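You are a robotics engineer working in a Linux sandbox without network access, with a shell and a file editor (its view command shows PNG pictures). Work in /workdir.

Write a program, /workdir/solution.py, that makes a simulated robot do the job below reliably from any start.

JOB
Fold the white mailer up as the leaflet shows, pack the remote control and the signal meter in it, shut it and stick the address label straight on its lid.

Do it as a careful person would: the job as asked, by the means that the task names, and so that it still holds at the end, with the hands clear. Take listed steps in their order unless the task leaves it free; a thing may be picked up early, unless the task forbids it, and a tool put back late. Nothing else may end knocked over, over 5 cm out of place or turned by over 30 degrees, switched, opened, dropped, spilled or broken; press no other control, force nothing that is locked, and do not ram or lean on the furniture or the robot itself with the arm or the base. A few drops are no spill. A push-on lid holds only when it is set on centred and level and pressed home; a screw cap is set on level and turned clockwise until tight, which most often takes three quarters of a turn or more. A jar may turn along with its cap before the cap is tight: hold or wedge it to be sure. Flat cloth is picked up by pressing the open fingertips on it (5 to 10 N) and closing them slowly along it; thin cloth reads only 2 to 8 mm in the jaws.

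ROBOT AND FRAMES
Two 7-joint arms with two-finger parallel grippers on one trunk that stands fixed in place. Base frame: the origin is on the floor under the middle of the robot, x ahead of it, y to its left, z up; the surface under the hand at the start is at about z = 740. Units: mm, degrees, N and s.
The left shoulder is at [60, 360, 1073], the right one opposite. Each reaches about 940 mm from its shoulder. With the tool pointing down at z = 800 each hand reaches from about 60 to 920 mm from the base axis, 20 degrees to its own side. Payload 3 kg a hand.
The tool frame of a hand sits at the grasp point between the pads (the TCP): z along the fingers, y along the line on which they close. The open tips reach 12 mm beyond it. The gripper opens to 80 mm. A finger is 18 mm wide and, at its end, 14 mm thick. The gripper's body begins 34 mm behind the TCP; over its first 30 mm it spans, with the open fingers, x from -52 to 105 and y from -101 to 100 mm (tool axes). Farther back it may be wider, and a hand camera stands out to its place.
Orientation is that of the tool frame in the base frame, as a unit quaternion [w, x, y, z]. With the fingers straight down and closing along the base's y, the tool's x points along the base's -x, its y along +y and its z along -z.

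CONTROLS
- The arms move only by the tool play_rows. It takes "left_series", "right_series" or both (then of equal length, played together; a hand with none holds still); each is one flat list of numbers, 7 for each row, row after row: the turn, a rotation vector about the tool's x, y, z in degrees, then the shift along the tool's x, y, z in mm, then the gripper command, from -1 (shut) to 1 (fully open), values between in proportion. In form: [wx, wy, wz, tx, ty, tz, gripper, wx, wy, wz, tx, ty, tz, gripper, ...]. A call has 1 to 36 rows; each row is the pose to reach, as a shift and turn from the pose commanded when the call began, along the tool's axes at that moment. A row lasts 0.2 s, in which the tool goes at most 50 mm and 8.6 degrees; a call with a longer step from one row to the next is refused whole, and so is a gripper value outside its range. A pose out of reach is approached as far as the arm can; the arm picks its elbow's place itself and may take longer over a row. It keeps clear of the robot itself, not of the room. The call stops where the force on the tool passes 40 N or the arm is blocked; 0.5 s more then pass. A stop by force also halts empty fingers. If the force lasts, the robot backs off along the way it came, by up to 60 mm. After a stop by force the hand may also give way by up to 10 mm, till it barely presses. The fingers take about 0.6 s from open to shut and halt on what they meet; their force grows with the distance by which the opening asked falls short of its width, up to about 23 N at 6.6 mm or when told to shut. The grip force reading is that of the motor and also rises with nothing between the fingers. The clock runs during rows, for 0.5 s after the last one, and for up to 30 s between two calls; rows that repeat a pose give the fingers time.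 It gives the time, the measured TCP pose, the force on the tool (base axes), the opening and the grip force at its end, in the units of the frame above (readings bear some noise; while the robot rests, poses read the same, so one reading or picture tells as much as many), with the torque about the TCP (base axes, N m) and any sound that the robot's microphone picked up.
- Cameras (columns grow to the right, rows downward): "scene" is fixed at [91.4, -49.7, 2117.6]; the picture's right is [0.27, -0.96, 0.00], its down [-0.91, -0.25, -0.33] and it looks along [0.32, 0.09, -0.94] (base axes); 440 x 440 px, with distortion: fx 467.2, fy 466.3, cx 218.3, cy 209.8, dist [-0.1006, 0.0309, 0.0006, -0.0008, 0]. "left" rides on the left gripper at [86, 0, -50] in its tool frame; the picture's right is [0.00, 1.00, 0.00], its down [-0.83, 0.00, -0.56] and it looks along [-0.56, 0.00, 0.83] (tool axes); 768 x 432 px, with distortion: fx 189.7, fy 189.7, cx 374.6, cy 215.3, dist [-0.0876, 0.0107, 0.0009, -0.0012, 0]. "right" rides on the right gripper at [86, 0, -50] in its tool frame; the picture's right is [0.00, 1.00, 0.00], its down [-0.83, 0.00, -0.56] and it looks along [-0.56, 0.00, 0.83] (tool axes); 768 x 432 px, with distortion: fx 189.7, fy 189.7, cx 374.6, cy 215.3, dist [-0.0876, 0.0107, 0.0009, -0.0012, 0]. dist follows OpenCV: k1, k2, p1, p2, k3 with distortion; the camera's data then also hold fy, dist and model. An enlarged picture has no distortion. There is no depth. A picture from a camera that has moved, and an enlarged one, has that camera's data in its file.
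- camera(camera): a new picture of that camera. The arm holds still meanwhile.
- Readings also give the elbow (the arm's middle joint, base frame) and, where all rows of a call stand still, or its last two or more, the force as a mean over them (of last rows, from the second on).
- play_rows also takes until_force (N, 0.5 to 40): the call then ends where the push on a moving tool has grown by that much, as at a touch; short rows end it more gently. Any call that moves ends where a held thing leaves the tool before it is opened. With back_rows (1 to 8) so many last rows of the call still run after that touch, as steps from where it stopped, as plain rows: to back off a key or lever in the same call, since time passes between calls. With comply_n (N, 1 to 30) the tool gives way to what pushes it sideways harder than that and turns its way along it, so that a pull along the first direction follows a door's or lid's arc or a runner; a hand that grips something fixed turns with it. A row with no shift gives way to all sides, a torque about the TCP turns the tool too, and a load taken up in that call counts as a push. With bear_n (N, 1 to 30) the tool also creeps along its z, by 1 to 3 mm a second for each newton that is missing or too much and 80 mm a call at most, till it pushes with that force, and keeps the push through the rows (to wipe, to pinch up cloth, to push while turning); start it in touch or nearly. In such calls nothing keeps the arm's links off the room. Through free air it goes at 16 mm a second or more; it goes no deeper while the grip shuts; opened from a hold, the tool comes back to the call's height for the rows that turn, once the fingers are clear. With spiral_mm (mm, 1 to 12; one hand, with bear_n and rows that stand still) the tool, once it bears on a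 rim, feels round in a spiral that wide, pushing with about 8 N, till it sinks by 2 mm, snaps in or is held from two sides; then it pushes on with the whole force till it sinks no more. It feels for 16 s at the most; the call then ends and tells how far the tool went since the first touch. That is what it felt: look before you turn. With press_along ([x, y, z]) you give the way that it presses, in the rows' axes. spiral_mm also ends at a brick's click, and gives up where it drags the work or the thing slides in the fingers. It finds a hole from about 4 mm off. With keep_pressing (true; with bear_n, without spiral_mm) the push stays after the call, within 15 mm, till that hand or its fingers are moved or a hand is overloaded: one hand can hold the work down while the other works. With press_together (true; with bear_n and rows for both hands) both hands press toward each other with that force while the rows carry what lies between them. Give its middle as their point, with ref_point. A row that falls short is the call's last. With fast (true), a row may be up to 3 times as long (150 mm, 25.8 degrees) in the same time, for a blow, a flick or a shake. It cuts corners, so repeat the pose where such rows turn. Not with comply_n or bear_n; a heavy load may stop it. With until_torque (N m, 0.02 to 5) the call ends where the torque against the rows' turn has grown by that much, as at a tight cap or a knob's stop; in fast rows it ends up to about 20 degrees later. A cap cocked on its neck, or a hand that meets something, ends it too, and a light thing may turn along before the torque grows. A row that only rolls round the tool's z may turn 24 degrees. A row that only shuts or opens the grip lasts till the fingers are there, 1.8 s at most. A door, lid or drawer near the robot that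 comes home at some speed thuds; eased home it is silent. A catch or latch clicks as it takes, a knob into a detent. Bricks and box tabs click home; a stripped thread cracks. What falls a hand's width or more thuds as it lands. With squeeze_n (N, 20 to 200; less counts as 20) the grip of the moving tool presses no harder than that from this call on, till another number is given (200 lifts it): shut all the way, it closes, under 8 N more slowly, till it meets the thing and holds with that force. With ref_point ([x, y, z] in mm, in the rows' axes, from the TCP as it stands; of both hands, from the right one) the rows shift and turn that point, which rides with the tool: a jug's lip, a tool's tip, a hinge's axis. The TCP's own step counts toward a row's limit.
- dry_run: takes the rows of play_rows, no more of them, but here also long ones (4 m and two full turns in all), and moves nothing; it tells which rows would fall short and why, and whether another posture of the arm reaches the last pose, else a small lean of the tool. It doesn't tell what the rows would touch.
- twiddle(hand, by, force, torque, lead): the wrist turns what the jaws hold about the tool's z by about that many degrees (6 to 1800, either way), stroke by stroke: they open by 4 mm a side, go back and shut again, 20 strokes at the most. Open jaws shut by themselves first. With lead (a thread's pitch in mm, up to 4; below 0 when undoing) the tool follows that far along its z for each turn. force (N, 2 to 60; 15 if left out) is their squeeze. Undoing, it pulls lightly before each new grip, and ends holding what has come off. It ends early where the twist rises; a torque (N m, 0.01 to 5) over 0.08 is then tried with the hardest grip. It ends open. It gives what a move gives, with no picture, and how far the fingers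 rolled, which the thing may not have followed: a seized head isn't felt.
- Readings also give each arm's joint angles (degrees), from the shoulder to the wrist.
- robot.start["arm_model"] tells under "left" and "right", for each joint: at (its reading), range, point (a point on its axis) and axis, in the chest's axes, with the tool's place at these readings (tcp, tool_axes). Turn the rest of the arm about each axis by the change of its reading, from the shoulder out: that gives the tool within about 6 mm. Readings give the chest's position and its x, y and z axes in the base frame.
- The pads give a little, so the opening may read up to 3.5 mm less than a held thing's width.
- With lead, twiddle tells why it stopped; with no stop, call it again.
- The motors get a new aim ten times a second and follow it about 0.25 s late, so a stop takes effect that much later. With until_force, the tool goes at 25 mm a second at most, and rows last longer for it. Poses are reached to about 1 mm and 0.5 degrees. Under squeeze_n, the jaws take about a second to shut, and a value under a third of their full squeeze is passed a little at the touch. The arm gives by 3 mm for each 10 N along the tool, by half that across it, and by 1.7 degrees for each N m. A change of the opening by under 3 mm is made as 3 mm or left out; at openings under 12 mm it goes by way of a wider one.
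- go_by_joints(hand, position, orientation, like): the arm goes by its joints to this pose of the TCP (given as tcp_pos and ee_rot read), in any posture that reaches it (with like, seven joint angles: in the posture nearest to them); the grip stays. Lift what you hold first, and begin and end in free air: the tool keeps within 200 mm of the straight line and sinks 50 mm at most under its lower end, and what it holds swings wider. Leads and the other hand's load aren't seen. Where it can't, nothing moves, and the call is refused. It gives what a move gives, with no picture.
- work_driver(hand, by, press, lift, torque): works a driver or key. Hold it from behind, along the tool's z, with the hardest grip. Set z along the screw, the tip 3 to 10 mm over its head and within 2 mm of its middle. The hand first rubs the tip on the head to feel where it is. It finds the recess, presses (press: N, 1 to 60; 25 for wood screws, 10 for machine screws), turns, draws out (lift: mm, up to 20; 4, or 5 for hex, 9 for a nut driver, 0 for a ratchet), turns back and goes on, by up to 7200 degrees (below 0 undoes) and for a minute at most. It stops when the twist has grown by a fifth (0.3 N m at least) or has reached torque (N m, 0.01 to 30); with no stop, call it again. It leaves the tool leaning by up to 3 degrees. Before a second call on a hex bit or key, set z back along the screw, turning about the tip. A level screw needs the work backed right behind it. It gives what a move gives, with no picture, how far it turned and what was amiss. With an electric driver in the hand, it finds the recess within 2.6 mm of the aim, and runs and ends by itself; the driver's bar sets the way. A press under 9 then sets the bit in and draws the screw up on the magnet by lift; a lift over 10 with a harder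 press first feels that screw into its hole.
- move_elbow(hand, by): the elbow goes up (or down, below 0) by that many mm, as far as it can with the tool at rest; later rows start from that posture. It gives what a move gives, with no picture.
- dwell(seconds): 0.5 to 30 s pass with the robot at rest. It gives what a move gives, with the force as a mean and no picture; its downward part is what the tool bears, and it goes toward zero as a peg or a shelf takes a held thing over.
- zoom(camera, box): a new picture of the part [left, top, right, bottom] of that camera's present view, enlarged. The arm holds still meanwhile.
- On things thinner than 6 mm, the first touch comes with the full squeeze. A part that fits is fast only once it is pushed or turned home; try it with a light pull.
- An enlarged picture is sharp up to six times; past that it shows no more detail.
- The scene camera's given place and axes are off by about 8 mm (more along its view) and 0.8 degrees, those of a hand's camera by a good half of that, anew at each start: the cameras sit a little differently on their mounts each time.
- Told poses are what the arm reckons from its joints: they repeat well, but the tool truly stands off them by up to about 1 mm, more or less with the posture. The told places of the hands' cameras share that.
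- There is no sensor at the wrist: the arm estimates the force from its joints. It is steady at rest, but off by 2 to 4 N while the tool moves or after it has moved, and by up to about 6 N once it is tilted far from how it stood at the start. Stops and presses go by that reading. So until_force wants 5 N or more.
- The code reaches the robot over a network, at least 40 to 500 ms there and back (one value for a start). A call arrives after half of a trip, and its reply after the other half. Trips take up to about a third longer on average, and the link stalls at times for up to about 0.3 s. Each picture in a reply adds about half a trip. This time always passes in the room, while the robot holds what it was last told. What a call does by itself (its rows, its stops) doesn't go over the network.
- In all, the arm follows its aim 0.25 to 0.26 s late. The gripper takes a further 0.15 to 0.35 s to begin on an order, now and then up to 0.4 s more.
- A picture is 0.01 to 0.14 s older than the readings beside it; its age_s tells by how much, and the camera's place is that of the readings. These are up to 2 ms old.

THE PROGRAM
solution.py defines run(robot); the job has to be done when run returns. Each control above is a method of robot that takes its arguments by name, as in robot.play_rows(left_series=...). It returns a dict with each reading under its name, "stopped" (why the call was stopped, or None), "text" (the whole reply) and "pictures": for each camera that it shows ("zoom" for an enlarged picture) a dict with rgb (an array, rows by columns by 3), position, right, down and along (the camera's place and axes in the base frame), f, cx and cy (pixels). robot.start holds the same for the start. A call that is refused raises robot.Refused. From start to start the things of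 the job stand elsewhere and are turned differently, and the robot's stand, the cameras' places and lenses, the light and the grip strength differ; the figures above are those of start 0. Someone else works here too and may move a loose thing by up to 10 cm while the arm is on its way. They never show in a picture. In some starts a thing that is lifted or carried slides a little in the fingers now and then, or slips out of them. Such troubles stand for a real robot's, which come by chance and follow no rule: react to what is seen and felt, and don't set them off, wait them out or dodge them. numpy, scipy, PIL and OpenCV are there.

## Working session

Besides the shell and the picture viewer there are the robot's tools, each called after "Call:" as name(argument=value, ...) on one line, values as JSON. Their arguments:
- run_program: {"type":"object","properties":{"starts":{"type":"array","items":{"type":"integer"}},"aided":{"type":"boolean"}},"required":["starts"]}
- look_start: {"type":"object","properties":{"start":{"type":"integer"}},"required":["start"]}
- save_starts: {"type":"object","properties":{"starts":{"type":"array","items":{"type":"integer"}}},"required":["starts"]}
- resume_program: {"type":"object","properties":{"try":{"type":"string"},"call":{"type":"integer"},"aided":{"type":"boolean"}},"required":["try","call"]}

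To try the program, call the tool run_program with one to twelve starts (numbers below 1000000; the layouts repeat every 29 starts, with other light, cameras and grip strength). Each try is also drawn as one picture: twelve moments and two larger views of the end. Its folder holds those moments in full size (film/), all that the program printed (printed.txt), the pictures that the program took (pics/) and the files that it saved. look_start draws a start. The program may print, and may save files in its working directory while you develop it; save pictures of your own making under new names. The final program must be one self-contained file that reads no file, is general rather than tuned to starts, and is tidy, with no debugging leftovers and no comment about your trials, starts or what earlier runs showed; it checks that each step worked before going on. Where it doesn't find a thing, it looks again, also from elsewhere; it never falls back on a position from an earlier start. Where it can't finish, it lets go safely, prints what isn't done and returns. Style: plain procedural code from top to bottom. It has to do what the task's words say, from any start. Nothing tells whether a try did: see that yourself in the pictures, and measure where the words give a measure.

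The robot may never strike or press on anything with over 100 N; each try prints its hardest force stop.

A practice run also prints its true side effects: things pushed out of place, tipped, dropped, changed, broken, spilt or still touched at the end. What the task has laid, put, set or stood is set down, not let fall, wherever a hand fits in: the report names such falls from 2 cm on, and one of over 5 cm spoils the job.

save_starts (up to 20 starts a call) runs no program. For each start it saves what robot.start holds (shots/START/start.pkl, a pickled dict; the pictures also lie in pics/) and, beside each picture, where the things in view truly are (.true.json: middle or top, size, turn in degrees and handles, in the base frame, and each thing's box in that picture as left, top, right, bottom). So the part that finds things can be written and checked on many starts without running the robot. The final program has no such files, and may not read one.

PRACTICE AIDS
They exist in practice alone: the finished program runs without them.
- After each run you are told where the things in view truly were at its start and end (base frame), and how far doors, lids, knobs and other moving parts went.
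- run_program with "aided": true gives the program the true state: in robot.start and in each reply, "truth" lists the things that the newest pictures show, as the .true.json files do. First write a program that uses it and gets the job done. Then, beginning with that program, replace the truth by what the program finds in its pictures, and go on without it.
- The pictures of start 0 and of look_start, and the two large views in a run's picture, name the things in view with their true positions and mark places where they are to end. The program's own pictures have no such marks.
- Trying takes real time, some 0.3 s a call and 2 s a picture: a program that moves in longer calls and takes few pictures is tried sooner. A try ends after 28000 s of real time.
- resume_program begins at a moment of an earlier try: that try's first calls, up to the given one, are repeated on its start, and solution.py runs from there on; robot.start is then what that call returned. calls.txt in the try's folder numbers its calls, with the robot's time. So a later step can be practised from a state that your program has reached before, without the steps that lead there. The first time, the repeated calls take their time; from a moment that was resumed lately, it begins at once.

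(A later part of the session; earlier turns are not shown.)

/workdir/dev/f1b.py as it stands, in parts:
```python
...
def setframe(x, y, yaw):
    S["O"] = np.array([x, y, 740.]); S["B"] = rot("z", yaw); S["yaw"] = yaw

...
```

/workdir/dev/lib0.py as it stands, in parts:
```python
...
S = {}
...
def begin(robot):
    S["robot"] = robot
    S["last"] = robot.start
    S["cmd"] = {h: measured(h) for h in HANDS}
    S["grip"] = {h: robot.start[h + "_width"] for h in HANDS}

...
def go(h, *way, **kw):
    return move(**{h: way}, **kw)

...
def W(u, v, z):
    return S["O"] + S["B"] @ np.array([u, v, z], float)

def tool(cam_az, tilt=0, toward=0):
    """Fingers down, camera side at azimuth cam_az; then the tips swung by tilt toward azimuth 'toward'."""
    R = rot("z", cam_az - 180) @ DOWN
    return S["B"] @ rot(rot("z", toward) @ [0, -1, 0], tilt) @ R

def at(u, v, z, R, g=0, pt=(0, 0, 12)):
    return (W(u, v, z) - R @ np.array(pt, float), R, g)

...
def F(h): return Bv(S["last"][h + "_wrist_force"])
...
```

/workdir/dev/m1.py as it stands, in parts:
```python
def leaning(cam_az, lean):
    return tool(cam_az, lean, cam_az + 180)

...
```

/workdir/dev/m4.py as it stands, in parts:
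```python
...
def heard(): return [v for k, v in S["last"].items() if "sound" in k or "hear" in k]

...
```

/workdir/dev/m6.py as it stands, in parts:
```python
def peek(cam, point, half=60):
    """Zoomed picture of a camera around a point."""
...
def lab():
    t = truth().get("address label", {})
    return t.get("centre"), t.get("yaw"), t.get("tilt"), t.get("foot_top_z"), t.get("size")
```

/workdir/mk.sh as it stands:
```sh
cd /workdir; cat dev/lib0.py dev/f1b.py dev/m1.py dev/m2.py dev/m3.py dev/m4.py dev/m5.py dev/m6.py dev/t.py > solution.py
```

View /workdir/pics/m.png

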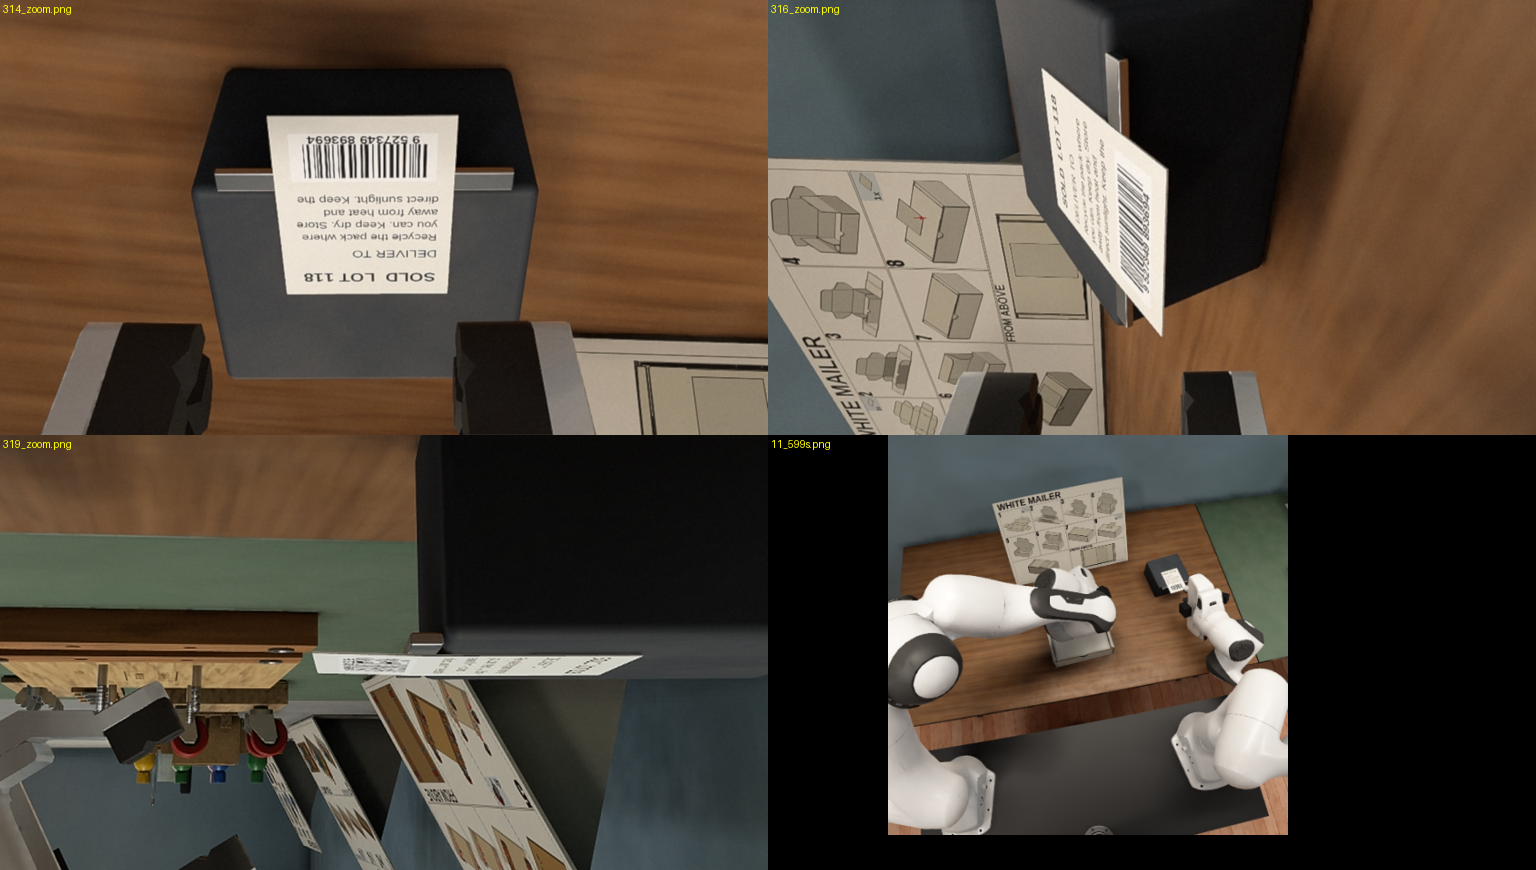

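```bash
cd /workdir; tail -2 runs/070*/calls.txt; cat > dev/t.py <<'E'

def run(robot):
    begin(robot); S["grip"]["left"] = 80; S["grip"]["right"] = 30
    setframe(560, -399, -82); R = tool(0, 60, 90); h = "right"
    def st(tag): print(tag, *lab(), F(h), S["last"][h + "_width"], *heard()); peek("left", W(0, -30, 85), 60)
    go("left", at(-230, -30, 85, leaning(180, 35), 80))
    go(h, at(0, -48, 90, R, 34), at(0, -22, 75, R, 34), mm=8); st("in")
    go(h, *[at(0, -22, 75, R, 0)] * 5); st("shut")
    go(h, at(0, -32, 83, R, 0), mm=3); st("pull")
    go(h, at(0, -42, 100, R, 0), mm=4); st("pull")
    go(h, at(0, -55, 125, R, 0), mm=4); st("pull")
    S["last"] = robot.dwell(seconds=2); print(*lab()); peek("left", W(0, -30, 110), 70)
E
sh mk.sh
```

```text
263 599.1 s play_rows
264 599.2 s zoom
```

Call:
resume_program(try="070_start1", call=264, aided=true)

```text
start 1: the program ran to its end; ended at 603 s after 2 calls; force stops 0; side effects: none; picture: runs/071_start1/film.png
truly, at the start (base frame, mm): white mailer middle [376.0, -50.0, 741.0], turned -88.0 degrees; remote control middle [443.0, 286.0, 748.0], turned -112.0 degrees; white mailer inside top [380.0, -50.0, 743.0], turned -88.0 degrees; signal meter middle [667.0, 296.0, 748.0], turned -174.0 degrees; address label middle [560.0, -399.0, 815.0], turned -82.0 degrees; label feeder middle [601.0, -393.0, 777.0], turned -82.0 degrees; white mailer right lid wing middle [540.0, -151.0, 741.0], turned to 0.0 degrees (shut 90.0, open 0.0); white mailer right back ear middle [459.0, -162.0, 741.0], turned to 0.0 degrees (shut 90.0, open 0.0); leaflet middle [790.0, -65.0, 873.0], turned -85.0 degrees; white mailer right inner wall middle [381.0, -240.0, 741.0], turned to -0.0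 degrees (shut 90.0, open 0.0); white mailer right wall top middle [380.0, -208.0, 741.0], turned to -0.0 degrees (shut 90.0, open 0.0); white mailer left lid wing middle [534.0, 61.0, 741.0], turned to 0.0 degrees (shut 90.0, open 0.0); white mailer right outer wall middle [380.0, -175.0, 741.0], turned to -0.0 degrees (shut 90.0, open 0.0); white mailer tuck flap middle [612.0, -43.0, 741.0], turned to -0.0 degrees (shut 90.0, open 0.0); white mailer lid middle [537.0, -45.0, 741.0], turned to -0.0 degrees (shut 90.0, open 0.0); white mailer left back ear middle [453.0, 67.0, 741.0], turned to 0.0 degrees (shut 90.0, open 0.0)
truly, at the end (base frame, mm): white mailer middle [412.0, -50.0, 741.0], turned -86.0 degrees; white mailer inside top [416.0, -50.0, 743.0], turned -86.0 degrees; address label middle [560.0, -399.0, 815.0], turned -82.0 degrees; white mailer right wall top middle [419.0, -142.0, 801.0], turned to 89.9 degrees (shut 90.0, open 0.0); white mailer right outer wall middle [419.0, -146.0, 771.0], turned to 89.5 degrees (shut 90.0, open 0.0); label feeder middle [601.0, -393.0, 777.0], turned -82.0 degrees; white mailer back wall middle [463.0, -46.0, 771.0], turned to 91.2 degrees (shut 90.0, open 0.0); white mailer lid middle [413.0, -50.0, 798.0], turned to 91.5 degrees (shut 90.0, open 0.0); white mailer front wall middle [361.0, -54.0, 771.0], turned to 89.3 degrees (shut 90.0, open 0.0); white mailer left wall top middle [406.0, 43.0, 800.0], turned to 90.8 degrees (shut 90.0, open 0.0); white mailer left inner wall middle [406.0, 39.0, 772.0], turned to 88.5 degrees (shut 90.0, open 0.0); white mailer left outer wall middle [406.0, 46.0, 771.0], turned to 89.5 degrees (shut 90.0, open 0.0); leaflet middle [790.0, -65.0, 873.0], turned -85.0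 degrees
truly, parts that move: white mailer right lid wing turns from 90 (shut) to 0 (open) degrees: 0 at the start, 0 to 89 on the way, 89 at the end; white mailer right back ear turns from 90 (shut) to 0 (open) degrees: 0 at the start, 0 to 0 on the way, 0 at the end; white mailer right inner wall turns from 90 (shut) to 0 (open) degrees: -0 at the start, -0 to 89.4 on the way, 89.4 at the end; white mailer right wall top turns from 90 (shut) to 0 (open) degrees: -0 at the start, -0 to 89.9 on the way, 89.9 at the end; white mailer left lid wing turns from 90 (shut) to 0 (open) degrees: 0 at the start, 0 to 0 on the way, 0 at the end; white mailer right outer wall turns from 90 (shut) to 0 (open) degrees: -0 at the start, -0 to 89.5 on the way, 89.5 at the end; white mailer tuck flap turns from 90 (shut) to 0 (open) degrees: -0 at the start, -0 to 88.1 on the way, 88.1 at the end; white mailer lid turns from 90 (shut) to 0 (open) degrees: -0 at the start, -0 to 91.5 on the way, 91.5 at the end
NOTE {'right hand out of reach, approached as far as the arm can': 'row 5 (row 5: joint 2, 5 at its end (1 is at the shoulder); short by 8.0 mm and 1.0 degrees)'}
OFF l t=602 tip [-230.2  -30.2   85.1] err [-0.2 -0.1  0.1] re 0.4 F [-0.2  0.7 -0.5] w 80.0 [ 23  42  31 112  34   3 -74]
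OFF r t=602 tip [  1.8 -48.1  90.8] err [  1.9 -26.   15.9] re 0.6 F [-0.2 -2.2  0.7] w 34.2 [  58  -99 -122  151 -164   33  -40]
```

```bash
cd /workdir; python - <<'E'
import pickle, json
d=pickle.load(open('shots/1/start.pkl','rb'))
print([k for k in d])
m=d['arm_model']
for h in ('left','right'):
    print(h, json.dumps(m[h]))
print({k:v for k,v in m.items() if k not in ('left','right')})
import numpy as np
for s in range(0,29,4):
    d=pickle.load(open(f'shots/{s}/start.pkl','rb')); print(s, d['chest position'], d['left_tcp_pos'], d['right_tcp_pos'])
E
```

```text
['stopped', 'text', 'clock', 'left_tcp_pos', 'left_ee_rot', 'left_wrist_force', 'left_wrist_torque', 'left_width', 'left_finger_force', 'left_joint angles', 'left_elbow', 'right_tcp_pos', 'right_ee_rot', 'right_wrist_force', 'right_wrist_torque', 'right_width', 'right_finger_force', 'right_joint angles', 'right_elbow', 'chest position', 'chest axes', 'pictures', 'arm_model']
left {"at": [8.13, 6.12, 4.12, 111.27, -0.48, 62.67, 12.44], "range": [[-164.0, 164.0], [-99.0, 99.0], [-164.0, 164.0], [6.0, 174.0], [-164.0, 164.0], [-33.0, 179.0], [-209.0, 119.0]], "point": [[60.0, 360.0, 0.0], [60.0, 360.0, 0.0], [93.3, 355.2, 314.2], [173.5, 337.8, 305.4], [543.7, 256.8, 202.2], [543.7, 256.8, 202.2], [629.5, 237.9, 95.1]], "axis": [[0.0, 0.0, -1.0], [0.1414, 0.99, 0.0], [-0.1055, 0.0151, -0.9943], [0.2116, 0.9773, -0.0076], [-0.8672, 0.1914, 0.4597], [0.2154, 0.9765, -0.0002], [0.0007, 0.0001, 1.0]], "slides": [false, false, false, false, false, false, false], "tcp": [629.5, 237.9, -4.9], "tool_axes": [[-1.0, 0.0, 0.0007], [0.0, 1.0, -0.0001], [-0.0007, -0.0001, -1.0]]}
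right {"at": [4.14, 3.99, -0.35, 121.5, 0.01, 54.47, 3.67], "range": [[-164.0, 164.0], [-99.0, 99.0], [-164.0, 164.0], [6.0, 174.0], [-164.0, 164.0], [-33.0, 179.0], [-209.0, 119.0]], "point": [[60.0, -360.0, 0.0], [60.0, -360.0, 0.0], [81.9, -358.4, 315.2], [164.0, -353.0, 309.5], [523.8, -329.2, 153.8], [523.8, -329.2, 153.8], [611.7, -323.5, 46.8]], "axis": [[0.0, 0.0, 1.0], [-0.0721, 0.9974, 0.0], [0.0693, 0.005, 0.9976], [-0.066, 0.9978, -0.0004], [0.8125, 0.0535, -0.5805], [-0.0659, 0.9978, -0.0002], [0.0008, -0.0002, -1.0]], "slides": [false, false, false, false, false, false, false], "tcp": [611.8, -323.5, -53.2], "tool_axes": [[-1.0, -0.0018, -0.0008], [-0.0018, 1.0, -0.0002], [0.0008, -0.0002, -1.0]]}
{}
0 [-0.1, 0.1, 1073.1] [461.7, 276.3, 992.7] [516.3, -112.9, 1010.8]
4 [0.2, -0.1, 1073.0] [540.4, 198.5, 1006.6] [494.1, -210.9, 996.0]
8 [0.2, 0.2, 1072.8] [589.2, 206.1, 1055.5] [529.8, -368.2, 1055.2]
12 [0.1, 0.0, 1073.1] [537.8, 399.0, 982.5] [649.3, -155.7, 1078.6]
16 [-0.0, -0.0, 1073.2] [652.5, 226.5, 1074.7] [561.2, -316.7, 1002.9]
20 [0.2, -0.2, 1073.0] [444.3, 402.5, 1046.9] [479.2, -74.9, 1017.0]
24 [0.1, -0.0, 1073.0] [492.1, 423.9, 1068.1] [408.3, -41.2, 1049.8]
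28 [0.0, -0.1, 1072.9] [498.4, 380.6, 1026.6] [624.4, -131.3, 1005.1]
```

```bash
cd /workdir; ls; ls dev; cat dev/lib0.py
```

```text
dev
geo.py
mk.sh
pics
runs
shots
solution.py
start0
e1.py
e10.py
e2.py
e3.py
e4.py
e5.py
e6.py
e7.py
e8.py
e9.py
f1.py
f1b.py
f2.py
f2b.py
lib0.py
m1.py
m2.py
m3.py
m4.py
m5.py
m6.py
mont.py
t.py
t1.py
t2.py
t3.py
vis0.py
import numpy as np, cv2, time, pickle
from scipy.spatial.transform import Rotation as Rot
np.set_printoptions(precision=1, suppress=True, linewidth=200)
S = {}
HANDS = ("left", "right")
DOWN = np.array([[-1., 0, 0], [0, 1, 0], [0, 0, -1]])

def rot(axis, deg):
    a = np.array({"x": [1, 0, 0], "y": [0, 1, 0], "z": [0, 0, 1]}[axis] if isinstance(axis, str) else axis, float)
    return Rot.from_rotvec(a / np.linalg.norm(a) * np.radians(deg)).as_matrix()

def measured(h, r=None):
    r = r or S["last"]
    q = r[h + "_ee_rot"]
    return np.array(r[h + "_tcp_pos"], float), Rot.from_quat([q[1], q[2], q[3], q[0]]).as_matrix()

def begin(robot):
    S["robot"] = robot
    S["last"] = robot.start
    S["cmd"] = {h: measured(h) for h in HANDS}
    S["grip"] = {h: robot.start[h + "_width"] for h in HANDS}

def steps(h, way, mm, deg):
    p, R = S["cmd"][h]; g = S["grip"][h]
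    out = []
    for w in way:
        p1, R1 = np.array(w[0], float), w[1]
        g1 = w[2] if len(w) > 2 else g
        rv = Rot.from_matrix(R.T @ R1).as_rotvec()
        n = max(1, int(np.ceil(max(np.linalg.norm(p1 - p) / mm, np.degrees(np.linalg.norm(rv)) / deg))))
        for k in range(1, n + 1):
            out.append((p + (p1 - p) * k / n, R @ Rot.from_rotvec(rv * k / n).as_matrix(), g1))
        p, R, g = p1, R1, g1
    return out

def move(left=None, right=None, mm=40, deg=8, tol=12, **kw):
    rows = {h: steps(h, w, mm, deg) for h, w in (("left", left), ("right", right)) if w is not None}
    n = max(len(v) for v in rows.values())
    for v in rows.values():
        v += [v[-1]] * (n - len(v))
    for i in range(0, n, 36):
        args = {}
        for h, v in rows.items():
            p0, R0 = S["cmd"][h]
            args[h + "_series"] = [float(x) for p, R, g in v[i:i + 36] for x in
                                   (*Rot.from_matrix(R0.T @ R).as_rotvec(degrees=True), *(R0.T @ (p - p0)), np.clip(g / 40 - 1, -1, 1))]
        r = S["last"] = S["robot"].play_rows(**args, **kw)
        for h, v in rows.items():
            p, R, g = v[i:i + 36][-1]
            S["cmd"][h] = measured(h) if r["stopped"] or "bear_n" in kw else (p, R)
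            S["grip"][h] = g
        extra = {k: v for k, v in r.items() if not k.startswith(("left_", "right_", "chest", "left joints", "right joints")) and k not in ("stopped", "text", "clock", "truth", "pictures")}
        extra = {k: v for k, v in extra.items() if not k.startswith("stop")}
        if extra: print("NOTE", str(extra)[:300])
        if r["stopped"]:
            print("STOPPED:", r["stopped"][:70])
            if "until_force" not in kw and "left the tool" not in r["stopped"]: show(); raise SystemExit
            break
        if any(np.linalg.norm(measured(h)[0] - S["cmd"][h][0]) > tol for h in rows):
            show('OFF', q=True); raise SystemExit
    return r

def go(h, *way, **kw):
    return move(**{h: way}, **kw)

def show(tag="", hands=HANDS, q=False):
    r = S["last"]
    for h in hands:
        p, R = measured(h)
        B, O = S.get("B", np.eye(3)), S.get("O", 0)
        print(tag, h[0], "t=%.0f" % r["clock"], "tip", B.T @ (p + 12 * R[:, 2] - O), "err", B.T @ (p - S["cmd"][h][0]), "re %.1f" % np.degrees(Rot.from_matrix(R.T @ S["cmd"][h][1]).magnitude()), "F", B.T @ r[h + "_wrist_force"], "w", r[h + "_width"], np.round(r[h + "_joint angles"]).astype(int) if q else "")

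def truth(r=None):
    return {t["name"].replace("white mailer ", ""): t for t in (r or S["last"]).get("truth", [])}

def angles(r=None):
    return {n: t["now"] for n, t in truth(r).items() if "now" in t}

def frame_from_truth(r=None):
    T = truth(r); m = T["white mailer"]
    c = np.array(m["centre"], float); yaw = m["yaw"]
    for n, ref in (("right inner wall", 0), ("left inner wall", 180), ("tuck flap", 90)):
        if n in T and abs(T[n]["now"]) < 1 and abs(T[n]["centre"][2] - 741) < 2:
            d = np.array(T[n]["centre"]) - c
            yaw = np.degrees(np.arctan2(d[1], d[0])) - ref
            break
    S["O"] = np.array([c[0], c[1], 740.]); S["B"] = rot("z", yaw)
    print("frame", c, yaw)

def W(u, v, z):
    return S["O"] + S["B"] @ np.array([u, v, z], float)

def tool(cam_az, tilt=0, toward=0):
    """Fingers down, camera side at azimuth cam_az; then the tips swung by tilt toward azimuth 'toward'."""
    R = rot("z", cam_az - 180) @ DOWN
    return S["B"] @ rot(rot("z", toward) @ [0, -1, 0], tilt) @ R

def at(u, v, z, R, g=0, pt=(0, 0, 12)):
    return (W(u, v, z) - R @ np.array(pt, float), R, g)

def ang(tag="", cam=None):
    r = S["robot"].camera(camera=cam) if cam else S["last"]
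    T = truth(r)
    m = T.get("white mailer", {})
    print(tag, *[round(x) for x in m.get("centre", [])[:2] + [m.get("yaw", 0)]], m.get("tilt") or "", " ".join("%s=%.0f" % ("".join(w[0] for w in n.split()), t["now"]) for n, t in T.items() if "now" in t and abs(t["now"]) > 1.5))

def tip(h):
    p, R = measured(h)
    return S["B"].T @ (p + 12 * R[:, 2] - S["O"])

def press(h, n, rows=6, **kw):
    p, R = S["cmd"][h]
    return go(h, *[(p, R)] * rows, bear_n=n, keep_pressing=True, **kw)

def liftoff(h, d=25):
    p, R = S["cmd"][h]
    go(h, (p + [0, 0, d], R), (p + [0, 0, d], R), mm=15, tol=99)
    S["cmd"][h] = measured(h)

def Bv(v): return S["B"].T @ np.array(v)
def F(h): return Bv(S["last"][h + "_wrist_force"])
def cs(a): return np.array([np.cos(np.radians(a)), np.sin(np.radians(a))])

def flapper(hu, hv, az, cam_az, w=80, lean=0):
    """Pose maker: leading finger's outer bottom corner at s outward of the hinge, height z."""
    R = tool(cam_az, lean, cam_az + 180); e = cs(az)
    sy = -np.sign((S["B"].T @ R[:, 1])[:2] @ e)
    def pl(s, z, w=w, inner=False):
        return at(hu + e[0] * s, hv + e[1] * s, z, R, w, (0, sy * (w / 2 + (0 if inner else 13)), 12))
    return pl

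def onflap(a, r, n):
    c, s = cs(a)
    return np.array([r * c - n * s, 1.5 + r * s + n * c])

def lift(h, pl, L, top=55, ov=5):
    go(h, pl(L + 14, 12)); go(h, pl(L + 10, 0.8), mm=4)
    go(h, pl(L - ov, 0.6), mm=4); print("lift F", F(h))
    go(h, *[pl(*onflap(a, L - ov, -0.9)) for a in range(0, top + 1, 5)], mm=4); print("lift F", F(h)); ang("lifted")
    go(h, pl(*onflap(top, L + 8, -0.9)), pl(L + 15, L * 0.8), mm=8); ang("rest")

def sweep_pt(a, L, d=12, ov=3):
    if a <= 90: return onflap(a, L - ov, -1.5) - [0, d]
    return onflap(a, L - d - ov, -1.5)
```

```bash
cd /workdir; cat dev/f1b.py dev/m1.py dev/m2.py dev/m3.py
```

```text
def refit(tag=""):
    """Frame from the true floor place and the far panels."""
    T = truth(); m = T["white mailer"]; c = np.array(m["centre"], float)
    pts = [(np.array(T[n]["centre"][:2]), np.array(q)) for n, q in (("left inner wall", (-190, 0)), ("right inner wall", (190, 0)), ("left wall top", (-158.3, 0)), ("right wall top", (158.3, 0)), ("left outer wall", (-125.3, 0)), ("right outer wall", (125.3, 0)))
           if n in T and T[n]["centre"][2] < 744]
    yaw = m["yaw"]
    if pts:
        pts.append((c[:2], np.zeros(2)))
        A = np.array([p for p, q in pts]); Q = np.array([q for p, q in pts], float)
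        d = ((A - A.mean(0)) * (Q - Q.mean(0))[:, :1]).sum(0); yaw = np.degrees(np.arctan2(d[1], d[0]))
        c[:2] = A.mean(0) - cs(yaw) * Q[:, 0].mean()
    S["O"] = np.array([c[0], c[1], 740.]); S["B"] = rot("z", yaw); S["yaw"] = yaw
    ang(tag)

def setframe(x, y, yaw):
    S["O"] = np.array([x, y, 740.]); S["B"] = rot("z", yaw); S["yaw"] = yaw

def overview():
    move(left=[at(-190, 40, 230, tool(180), 0)], right=[at(190, 40, 230, tool(0), 0)])
    S["robot"].camera(camera="right"); S["last"] = S["robot"].dwell(seconds=0.5); refit("seen")

def shift(x, y, yaw):
    def both(d, z): return dict(left=[at(-149.2 - d, 66.8 + d, z, tool(180), 0)], right=[at(149.2 + d, -66.8 - d, z, tool(0), 0)])
    move(**both(8, 60)); move(**both(8, 6)); move(**both(8, 0.8), mm=4); move(**both(0, 0.8), mm=4)
    a = np.array([*S["O"][:2], S["yaw"]]); b = np.array([x, y, yaw]); L, R = [], []
    for t in np.linspace(0, 1, 9)[1:]:
        setframe(*(a + (b - a) * t)); w = both(0, 0.8); L += w["left"]; R += w["right"]
    move(left=L, right=R, mm=15, deg=4)
    move(**both(5, 0.8), mm=4); move(**both(5, 40)); refit("shifted")

def pair_fold(flaps, hold=6):
    """flaps: {hand: (pose maker, length, end angle, radius)}"""
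    def both(f, **kw): return move(**{h: f(*v) for h, v in flaps.items()}, **kw)
    both(lambda pl, L, top, r: [pl(L + 9, 70, 0), pl(L + 9, 8, 0)])
    both(lambda pl, L, top, r: [pl(L + 8, 0.7, 0), pl(L + 2, 0.7, 0), pl(L - 1, 0.7, 0), pl(L - 3.5, 0.7, 0)], mm=7); print("F", F("left"), F("right"))
    both(lambda pl, L, top, r: [pl(*onflap(a, L - 3.5, -0.8), 0) for a in range(0, 46, 5)], mm=9); print("F", F("left"), F("right")); ang("lifted")
    both(lambda pl, L, top, r: [pl(*onflap(45, L + 6, -0.8), 0), pl(L + 8, 0.6 * L, 0), pl(L + 8, 3, 0)], mm=12); ang("rest")
    def path(pl, L, top, r):
        out = []
        for k in np.linspace(0, 1, 29):
            a = 15 + 75 * min(1, k / 0.6) + (top - 90) * max(0, (k - 0.6) / 0.4)
            if a <= 90: p = onflap(a, L - 2, -1.5) - [0, min(L - 2 - r, 10 + (L - 12 - r) * max(0, a - 45) / 45)]
            else: p = onflap(a, r, -1.5)
            out.append(pl(*p, float(np.clip((a - 40) * 1.2, 0, 80))))
        return out
    both(path, mm=12); S["last"] = S["robot"].dwell(seconds=hold); print("F", F("left"), F("right")); ang("held")
    both(lambda *v: path(*v)[::-1][:12:2] + [v[0](20, v[3], 80), v[0](20, 90, 80)], mm=20); refit("rest")

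def pinch_pose(hv, hz, a, r, cam, u, w):
    """Hand astride a panel that leaves the line (hv, hz) at the angle a from +v."""
    c, s = cs(a)
    return at(u, hv + r * c, hz + r * s, tool(cam, 90 - a, -90), w)

def zfold():
    def far(th, be, ga, w=0, r=18):
        p = np.array([51.5, 1.5]) + 59 * cs(th) + 99.6 * cs(th + be)
        return pinch_pose(*p, th + be + ga, r, 0, 22, w)
    def near(a, w=0, r=22, dz=0): return pinch_pose(-51.5, 1.5 + dz, 180 - a, r, 180, -22, w)
    move(left=[near(80, 40, 90), near(80, 40)], right=[far(0, 0, 72, 40, 90), far(0, 0, 72, 40)])
    move(left=[near(80)] * 4, right=[far(0, 0, 72)] * 4); show("pinched"); ang()
    move(left=[near(72, dz=-1.5)], right=[far(a, 0, 72 - 0.6 * a) for a in range(0, 61, 5)], mm=15); print(F("left"), F("right")); ang("up")
    for way in ([(50, -5, 40), (40, -12, 45), (32, -22, 55), (40, -40, 65)], [(60, -60, 65), (90, -75, 55)], [(115, -85, 48), (140, -90, 38)]):
        go("right", *[far(*w) for w in way], mm=10); print(F("left"), F("right")); ang(way[-1])
    S["last"] = S["robot"].dwell(seconds=6); ang("held")
    move(left=[near(72, dz=-1.5), near(84)], right=[far(115, -70, 45), far(84, -50, 60)], mm=12); print(F("left"), F("right")); ang("back")
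    move(left=[near(84, 30)] * 3 + [near(84, 30, 90)], right=[far(84, -50, 60, 30)] * 3 + [far(84, -50, 60, 30, 80)]); refit("free")


def leaning(cam_az, lean):
    return tool(cam_az, lean, cam_az + 180)

def low(u, v, z, R, w, y=0):
    """Pose that puts the fingertips' lowest point (at y along the closing line) on (u, v, z)."""
    x = 6 * np.clip(-R[2, 0] * 20, -1, 1)
    return at(u, v, z + 3, R, w, (x, y, 9))

def flapper(hu, hv, az, cam_az, lean=0):
    R = leaning(cam_az, lean); e = cs(az)
    sy = -np.sign((S["B"].T @ R[:, 1])[:2] @ e)
    return lambda s, z, w=0: low(hu + e[0] * s, hv + e[1] * s, z, R, w, sy * (w / 2 + 13))

def hold(h, u, v, R, against=(0, 0), w=80, n=30, z=3):
    go(h, low(u, v, z + 12, R, w)); go(h, low(u, v, z - 1, R, w), mm=5)
    down = [float(x) for x in -R[2]]
    press(h, n, press_along=down); f = F(h)
    p, R1 = S["cmd"][h]
    q = p + S["B"] @ np.r_[(f[:2] - against) / 3, 0]
    go(h, (q, R1), (q, R1), (q, R1), bear_n=n, keep_pressing=True, press_along=down)
    print("hold", f, F(h), tip(h))

def first_lift(h, pl, L, az, top=50):
    out = S["B"] @ np.r_[cs(az), 0]
    push = lambda: np.dot(S["last"][h + "_wrist_force"], out)
    go(h, pl(L + 9, 70), pl(L + 9, 8)); go(h, pl(L + 7, 0.3), pl(L + 3, 0.3), mm=7); f0 = push(); print("z", F(h))
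    ov = 3
    go(h, pl(L - ov, 0.3), mm=3); f1 = push() - f0
    ov += np.clip((11 - f1) / 2.5, -2, 4); print("push %.1f ov %.1f" % (f1, ov))
    go(h, *[pl(*onflap(a, L - ov, -1.2)) for a in range(0, top + 1, 5)], mm=9); print("F", F(h)); ang("lifted")
    go(h, pl(*onflap(top, L + 6, -1.2)), pl(L + 8, 0.6 * L), pl(L + 8, 2), mm=12); ang("rest")

def sweep(h, pl, L, top, r, hold_s=6):
    path = []
    for k in np.linspace(0, 1, 29):
        a = 11 + 79 * min(1, k / 0.6) + (top - 90) * max(0, (k - 0.6) / 0.4)
        if a <= 90: p = onflap(a, L - 3, -1.5) - [0, min(L - 3 - r, 8 + (L - 11 - r) * max(0, a - 45) / 45)]
        else: p = onflap(a, r, -1.5)
        path.append(pl(*p, float(np.clip((a - 40) * 1.2, 0, 80))))
    go(h, *path, mm=12); S["last"] = S["robot"].dwell(seconds=hold_s); print("F", F(h)); ang("held")
    go(h, *path[::-1][:12:2], pl(28, r, 80), pl(28, 90, 80), mm=20); ang("rest")

def ends():
    RL, RR = leaning(180, 22), leaning(0, 22)
    move(left=[low(-150, 0, 100, RL, 0), low(-24, -133, 70, RL, 0)], right=[low(150, 0, 100, RR, 80), low(24, 30, 40, RR, 80)])
    hold("right", 24, 30, RR, (0, 5))
    pl = flapper(-24, -51.5, -90, 180, 22)
    first_lift("left", pl, 59, -90)
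    liftoff("right", 20); hold("right", 24, 125, RR, (0, 5))
    sweep("left", pl, 59, 159, 44)
    liftoff("right", 30)

def tuck_and_wings():
    RL, RR = leaning(180, 22), leaning(0, 22)
    move(left=[low(-24, -100, 110, RL, 80), low(-24, 90, 110, RL, 80), low(-24, 90, 40, RL, 80)], right=[low(24, 285, 70, RR, 0)]); refit("")
    hold("left", -24, 90, RL, (0, -5))
    pl = flapper(24, 210.1, 90, 0, 22)
    first_lift("right", pl, 52.4, 90)
    sweep("right", pl, 52.4, 115, 38)
    liftoff("left", 90); refit("")
    move(left=[at(-180, 170, 110, tool(-90), 0)], right=[at(180, 170, 110, tool(-90), 0)])
    pair_fold({"left": (flapper(-84.5, 170, 180, -90), 48.5, 152, 27), "right": (flapper(84.5, 170, 0, -90), 48.5, 152, 27)})

def posture(h, pose):
    p, R = pose[:2]; s = SIDE[h]
    a = s * np.degrees(np.arctan2(p[1] + s * 360, p[0] - 60))
    cam = (s * np.degrees(np.arctan2(R[1, 0], R[0, 0])) + 180 + 90) % 360 - 90
    q = Rot.from_matrix(R).as_quat()
    S["last"] = S["robot"].go_by_joints(hand=h, position=[float(x) for x in p], orientation=[float(x) for x in q[[3, 0, 1, 2]]], like=[float(a), -10, 0, 145, 0, 40, float(a - cam)])
    S["cmd"][h] = (p, R)

def zfold(x):
    def wing(th, lid, w=0, n=4):
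        p = np.array([51.5, 1.5]) + 59 * cs(th) + 26 * cs(lid) + n * cs(lid + 90)
        return at(84.5, *p, leaning(270, lid), w)
    RH = leaning(270, 24)
    move(left=[at(-170, 100, 140, tool(270), 80)], right=[wing(0, 0, 30, 90)])
    go("right", wing(0, 0, 30), mm=20); go("right", *[wing(0, 0)] * 4)
    setframe(x, -20, -90); go("right", wing(0, 0), mm=15); ang("dragged")
    zfold2()

def zfold2():
    def wing(th, lid, w=0, n=4):
        p = np.array([51.5, 1.5]) + 59 * cs(th) + 26 * cs(lid) + n * cs(lid + 90)
        return at(84.5, *p, leaning(270, lid), w)
    RH = leaning(270, 24)
    posture("left", low(-150, -10, 140, leaning(270, 10), 80)); go("left", low(-150, -22, 30, RH, 80), low(-40, -22, 30, RH, 80))
    hold("left", -40, -22, RH, (0, -4), n=27)
    go("right", *[wing(t, np.interp(t, (0, 30, 70, 160), (0, 14, 8, 10))) for t in np.linspace(5, 159, 34)], mm=10)
    S["last"] = S["robot"].dwell(seconds=6); print(F("right"), end=""); ang("held")
    go("right", *[wing(t, 10) for t in range(150, 89, -10)], mm=12)
    go("right", *[wing(90, 10, 30)] * 3, wing(90, 10, 30, 80)); liftoff("left", 30); go("left", low(-40, -26, 130, RH, 80)); refit("free")

SIDE = {"left": -1, "right": 1}
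OTHER = {"left": "right", "right": "left"}

def az(h, a):
    """An azimuth given for the right side, mirrored for the left."""
    return a if h == "right" else 180 - a

def ear_pose(h, back, phi, w=0, z=31, rho=38):
    s, b = SIDE[h], 1 if back else -1
    c, n = cs(phi)
    R = leaning(az(h, -phi), 12) if back else tool(az(h, 180 + phi))
    return at(s * (92.3 + rho * c), b * (51.5 - rho * n), z + 12, R, w, (0, 0, 0))

def ear_push(h, back, phi, z=26, rho=35):
    s, b = SIDE[h], 1 if back else -1
    c, n = cs(phi); off = 1.5 + 9 * abs(c) + 6.5 * abs(n)
    return at(s * (92.3 + rho * c + off * n + 46.5), b * (51.5 - rho * n + off * c), z, tool(270), 80)

def ears(h, top=160):
    o = OTHER[h]; s = SIDE[h]
    move(**{o: [at(-s * 200, 0, 150, tool(az(o, 0)), 64)], h: [at(s * 170, 0, 150, tool(270), 80)]})
    for k in HANDS: posture(k, S["cmd"][k])
    go(o, low(-s * 180, 0, 40, tool(az(o, 0)), 64))
    hold(o, -s * 180, 0, tool(az(o, 0)), w=64, n=28)
    for back in (True, False):
        a0 = 5 if back else 12
        go(h, ear_pose(h, back, 90, 80, 110), ear_pose(h, back, a0, 80, 110), ear_pose(h, back, a0, 80))
        go(h, *[ear_pose(h, back, a0)] * 4)
        go(h, *[ear_pose(h, back, a) for a in np.linspace(a0, top, 22)], mm=12)
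        S["last"] = S["robot"].dwell(seconds=8); print(F(h), S["last"][h + "_width"], end=""); ang("held")
        go(h, *[ear_pose(h, back, a) for a in np.linspace(top, 90, 10)], *[ear_pose(h, back, 90, 30)] * 3, ear_pose(h, back, 90, 30, 110), mm=20); ang("rest")
    liftoff(o, 90)
```

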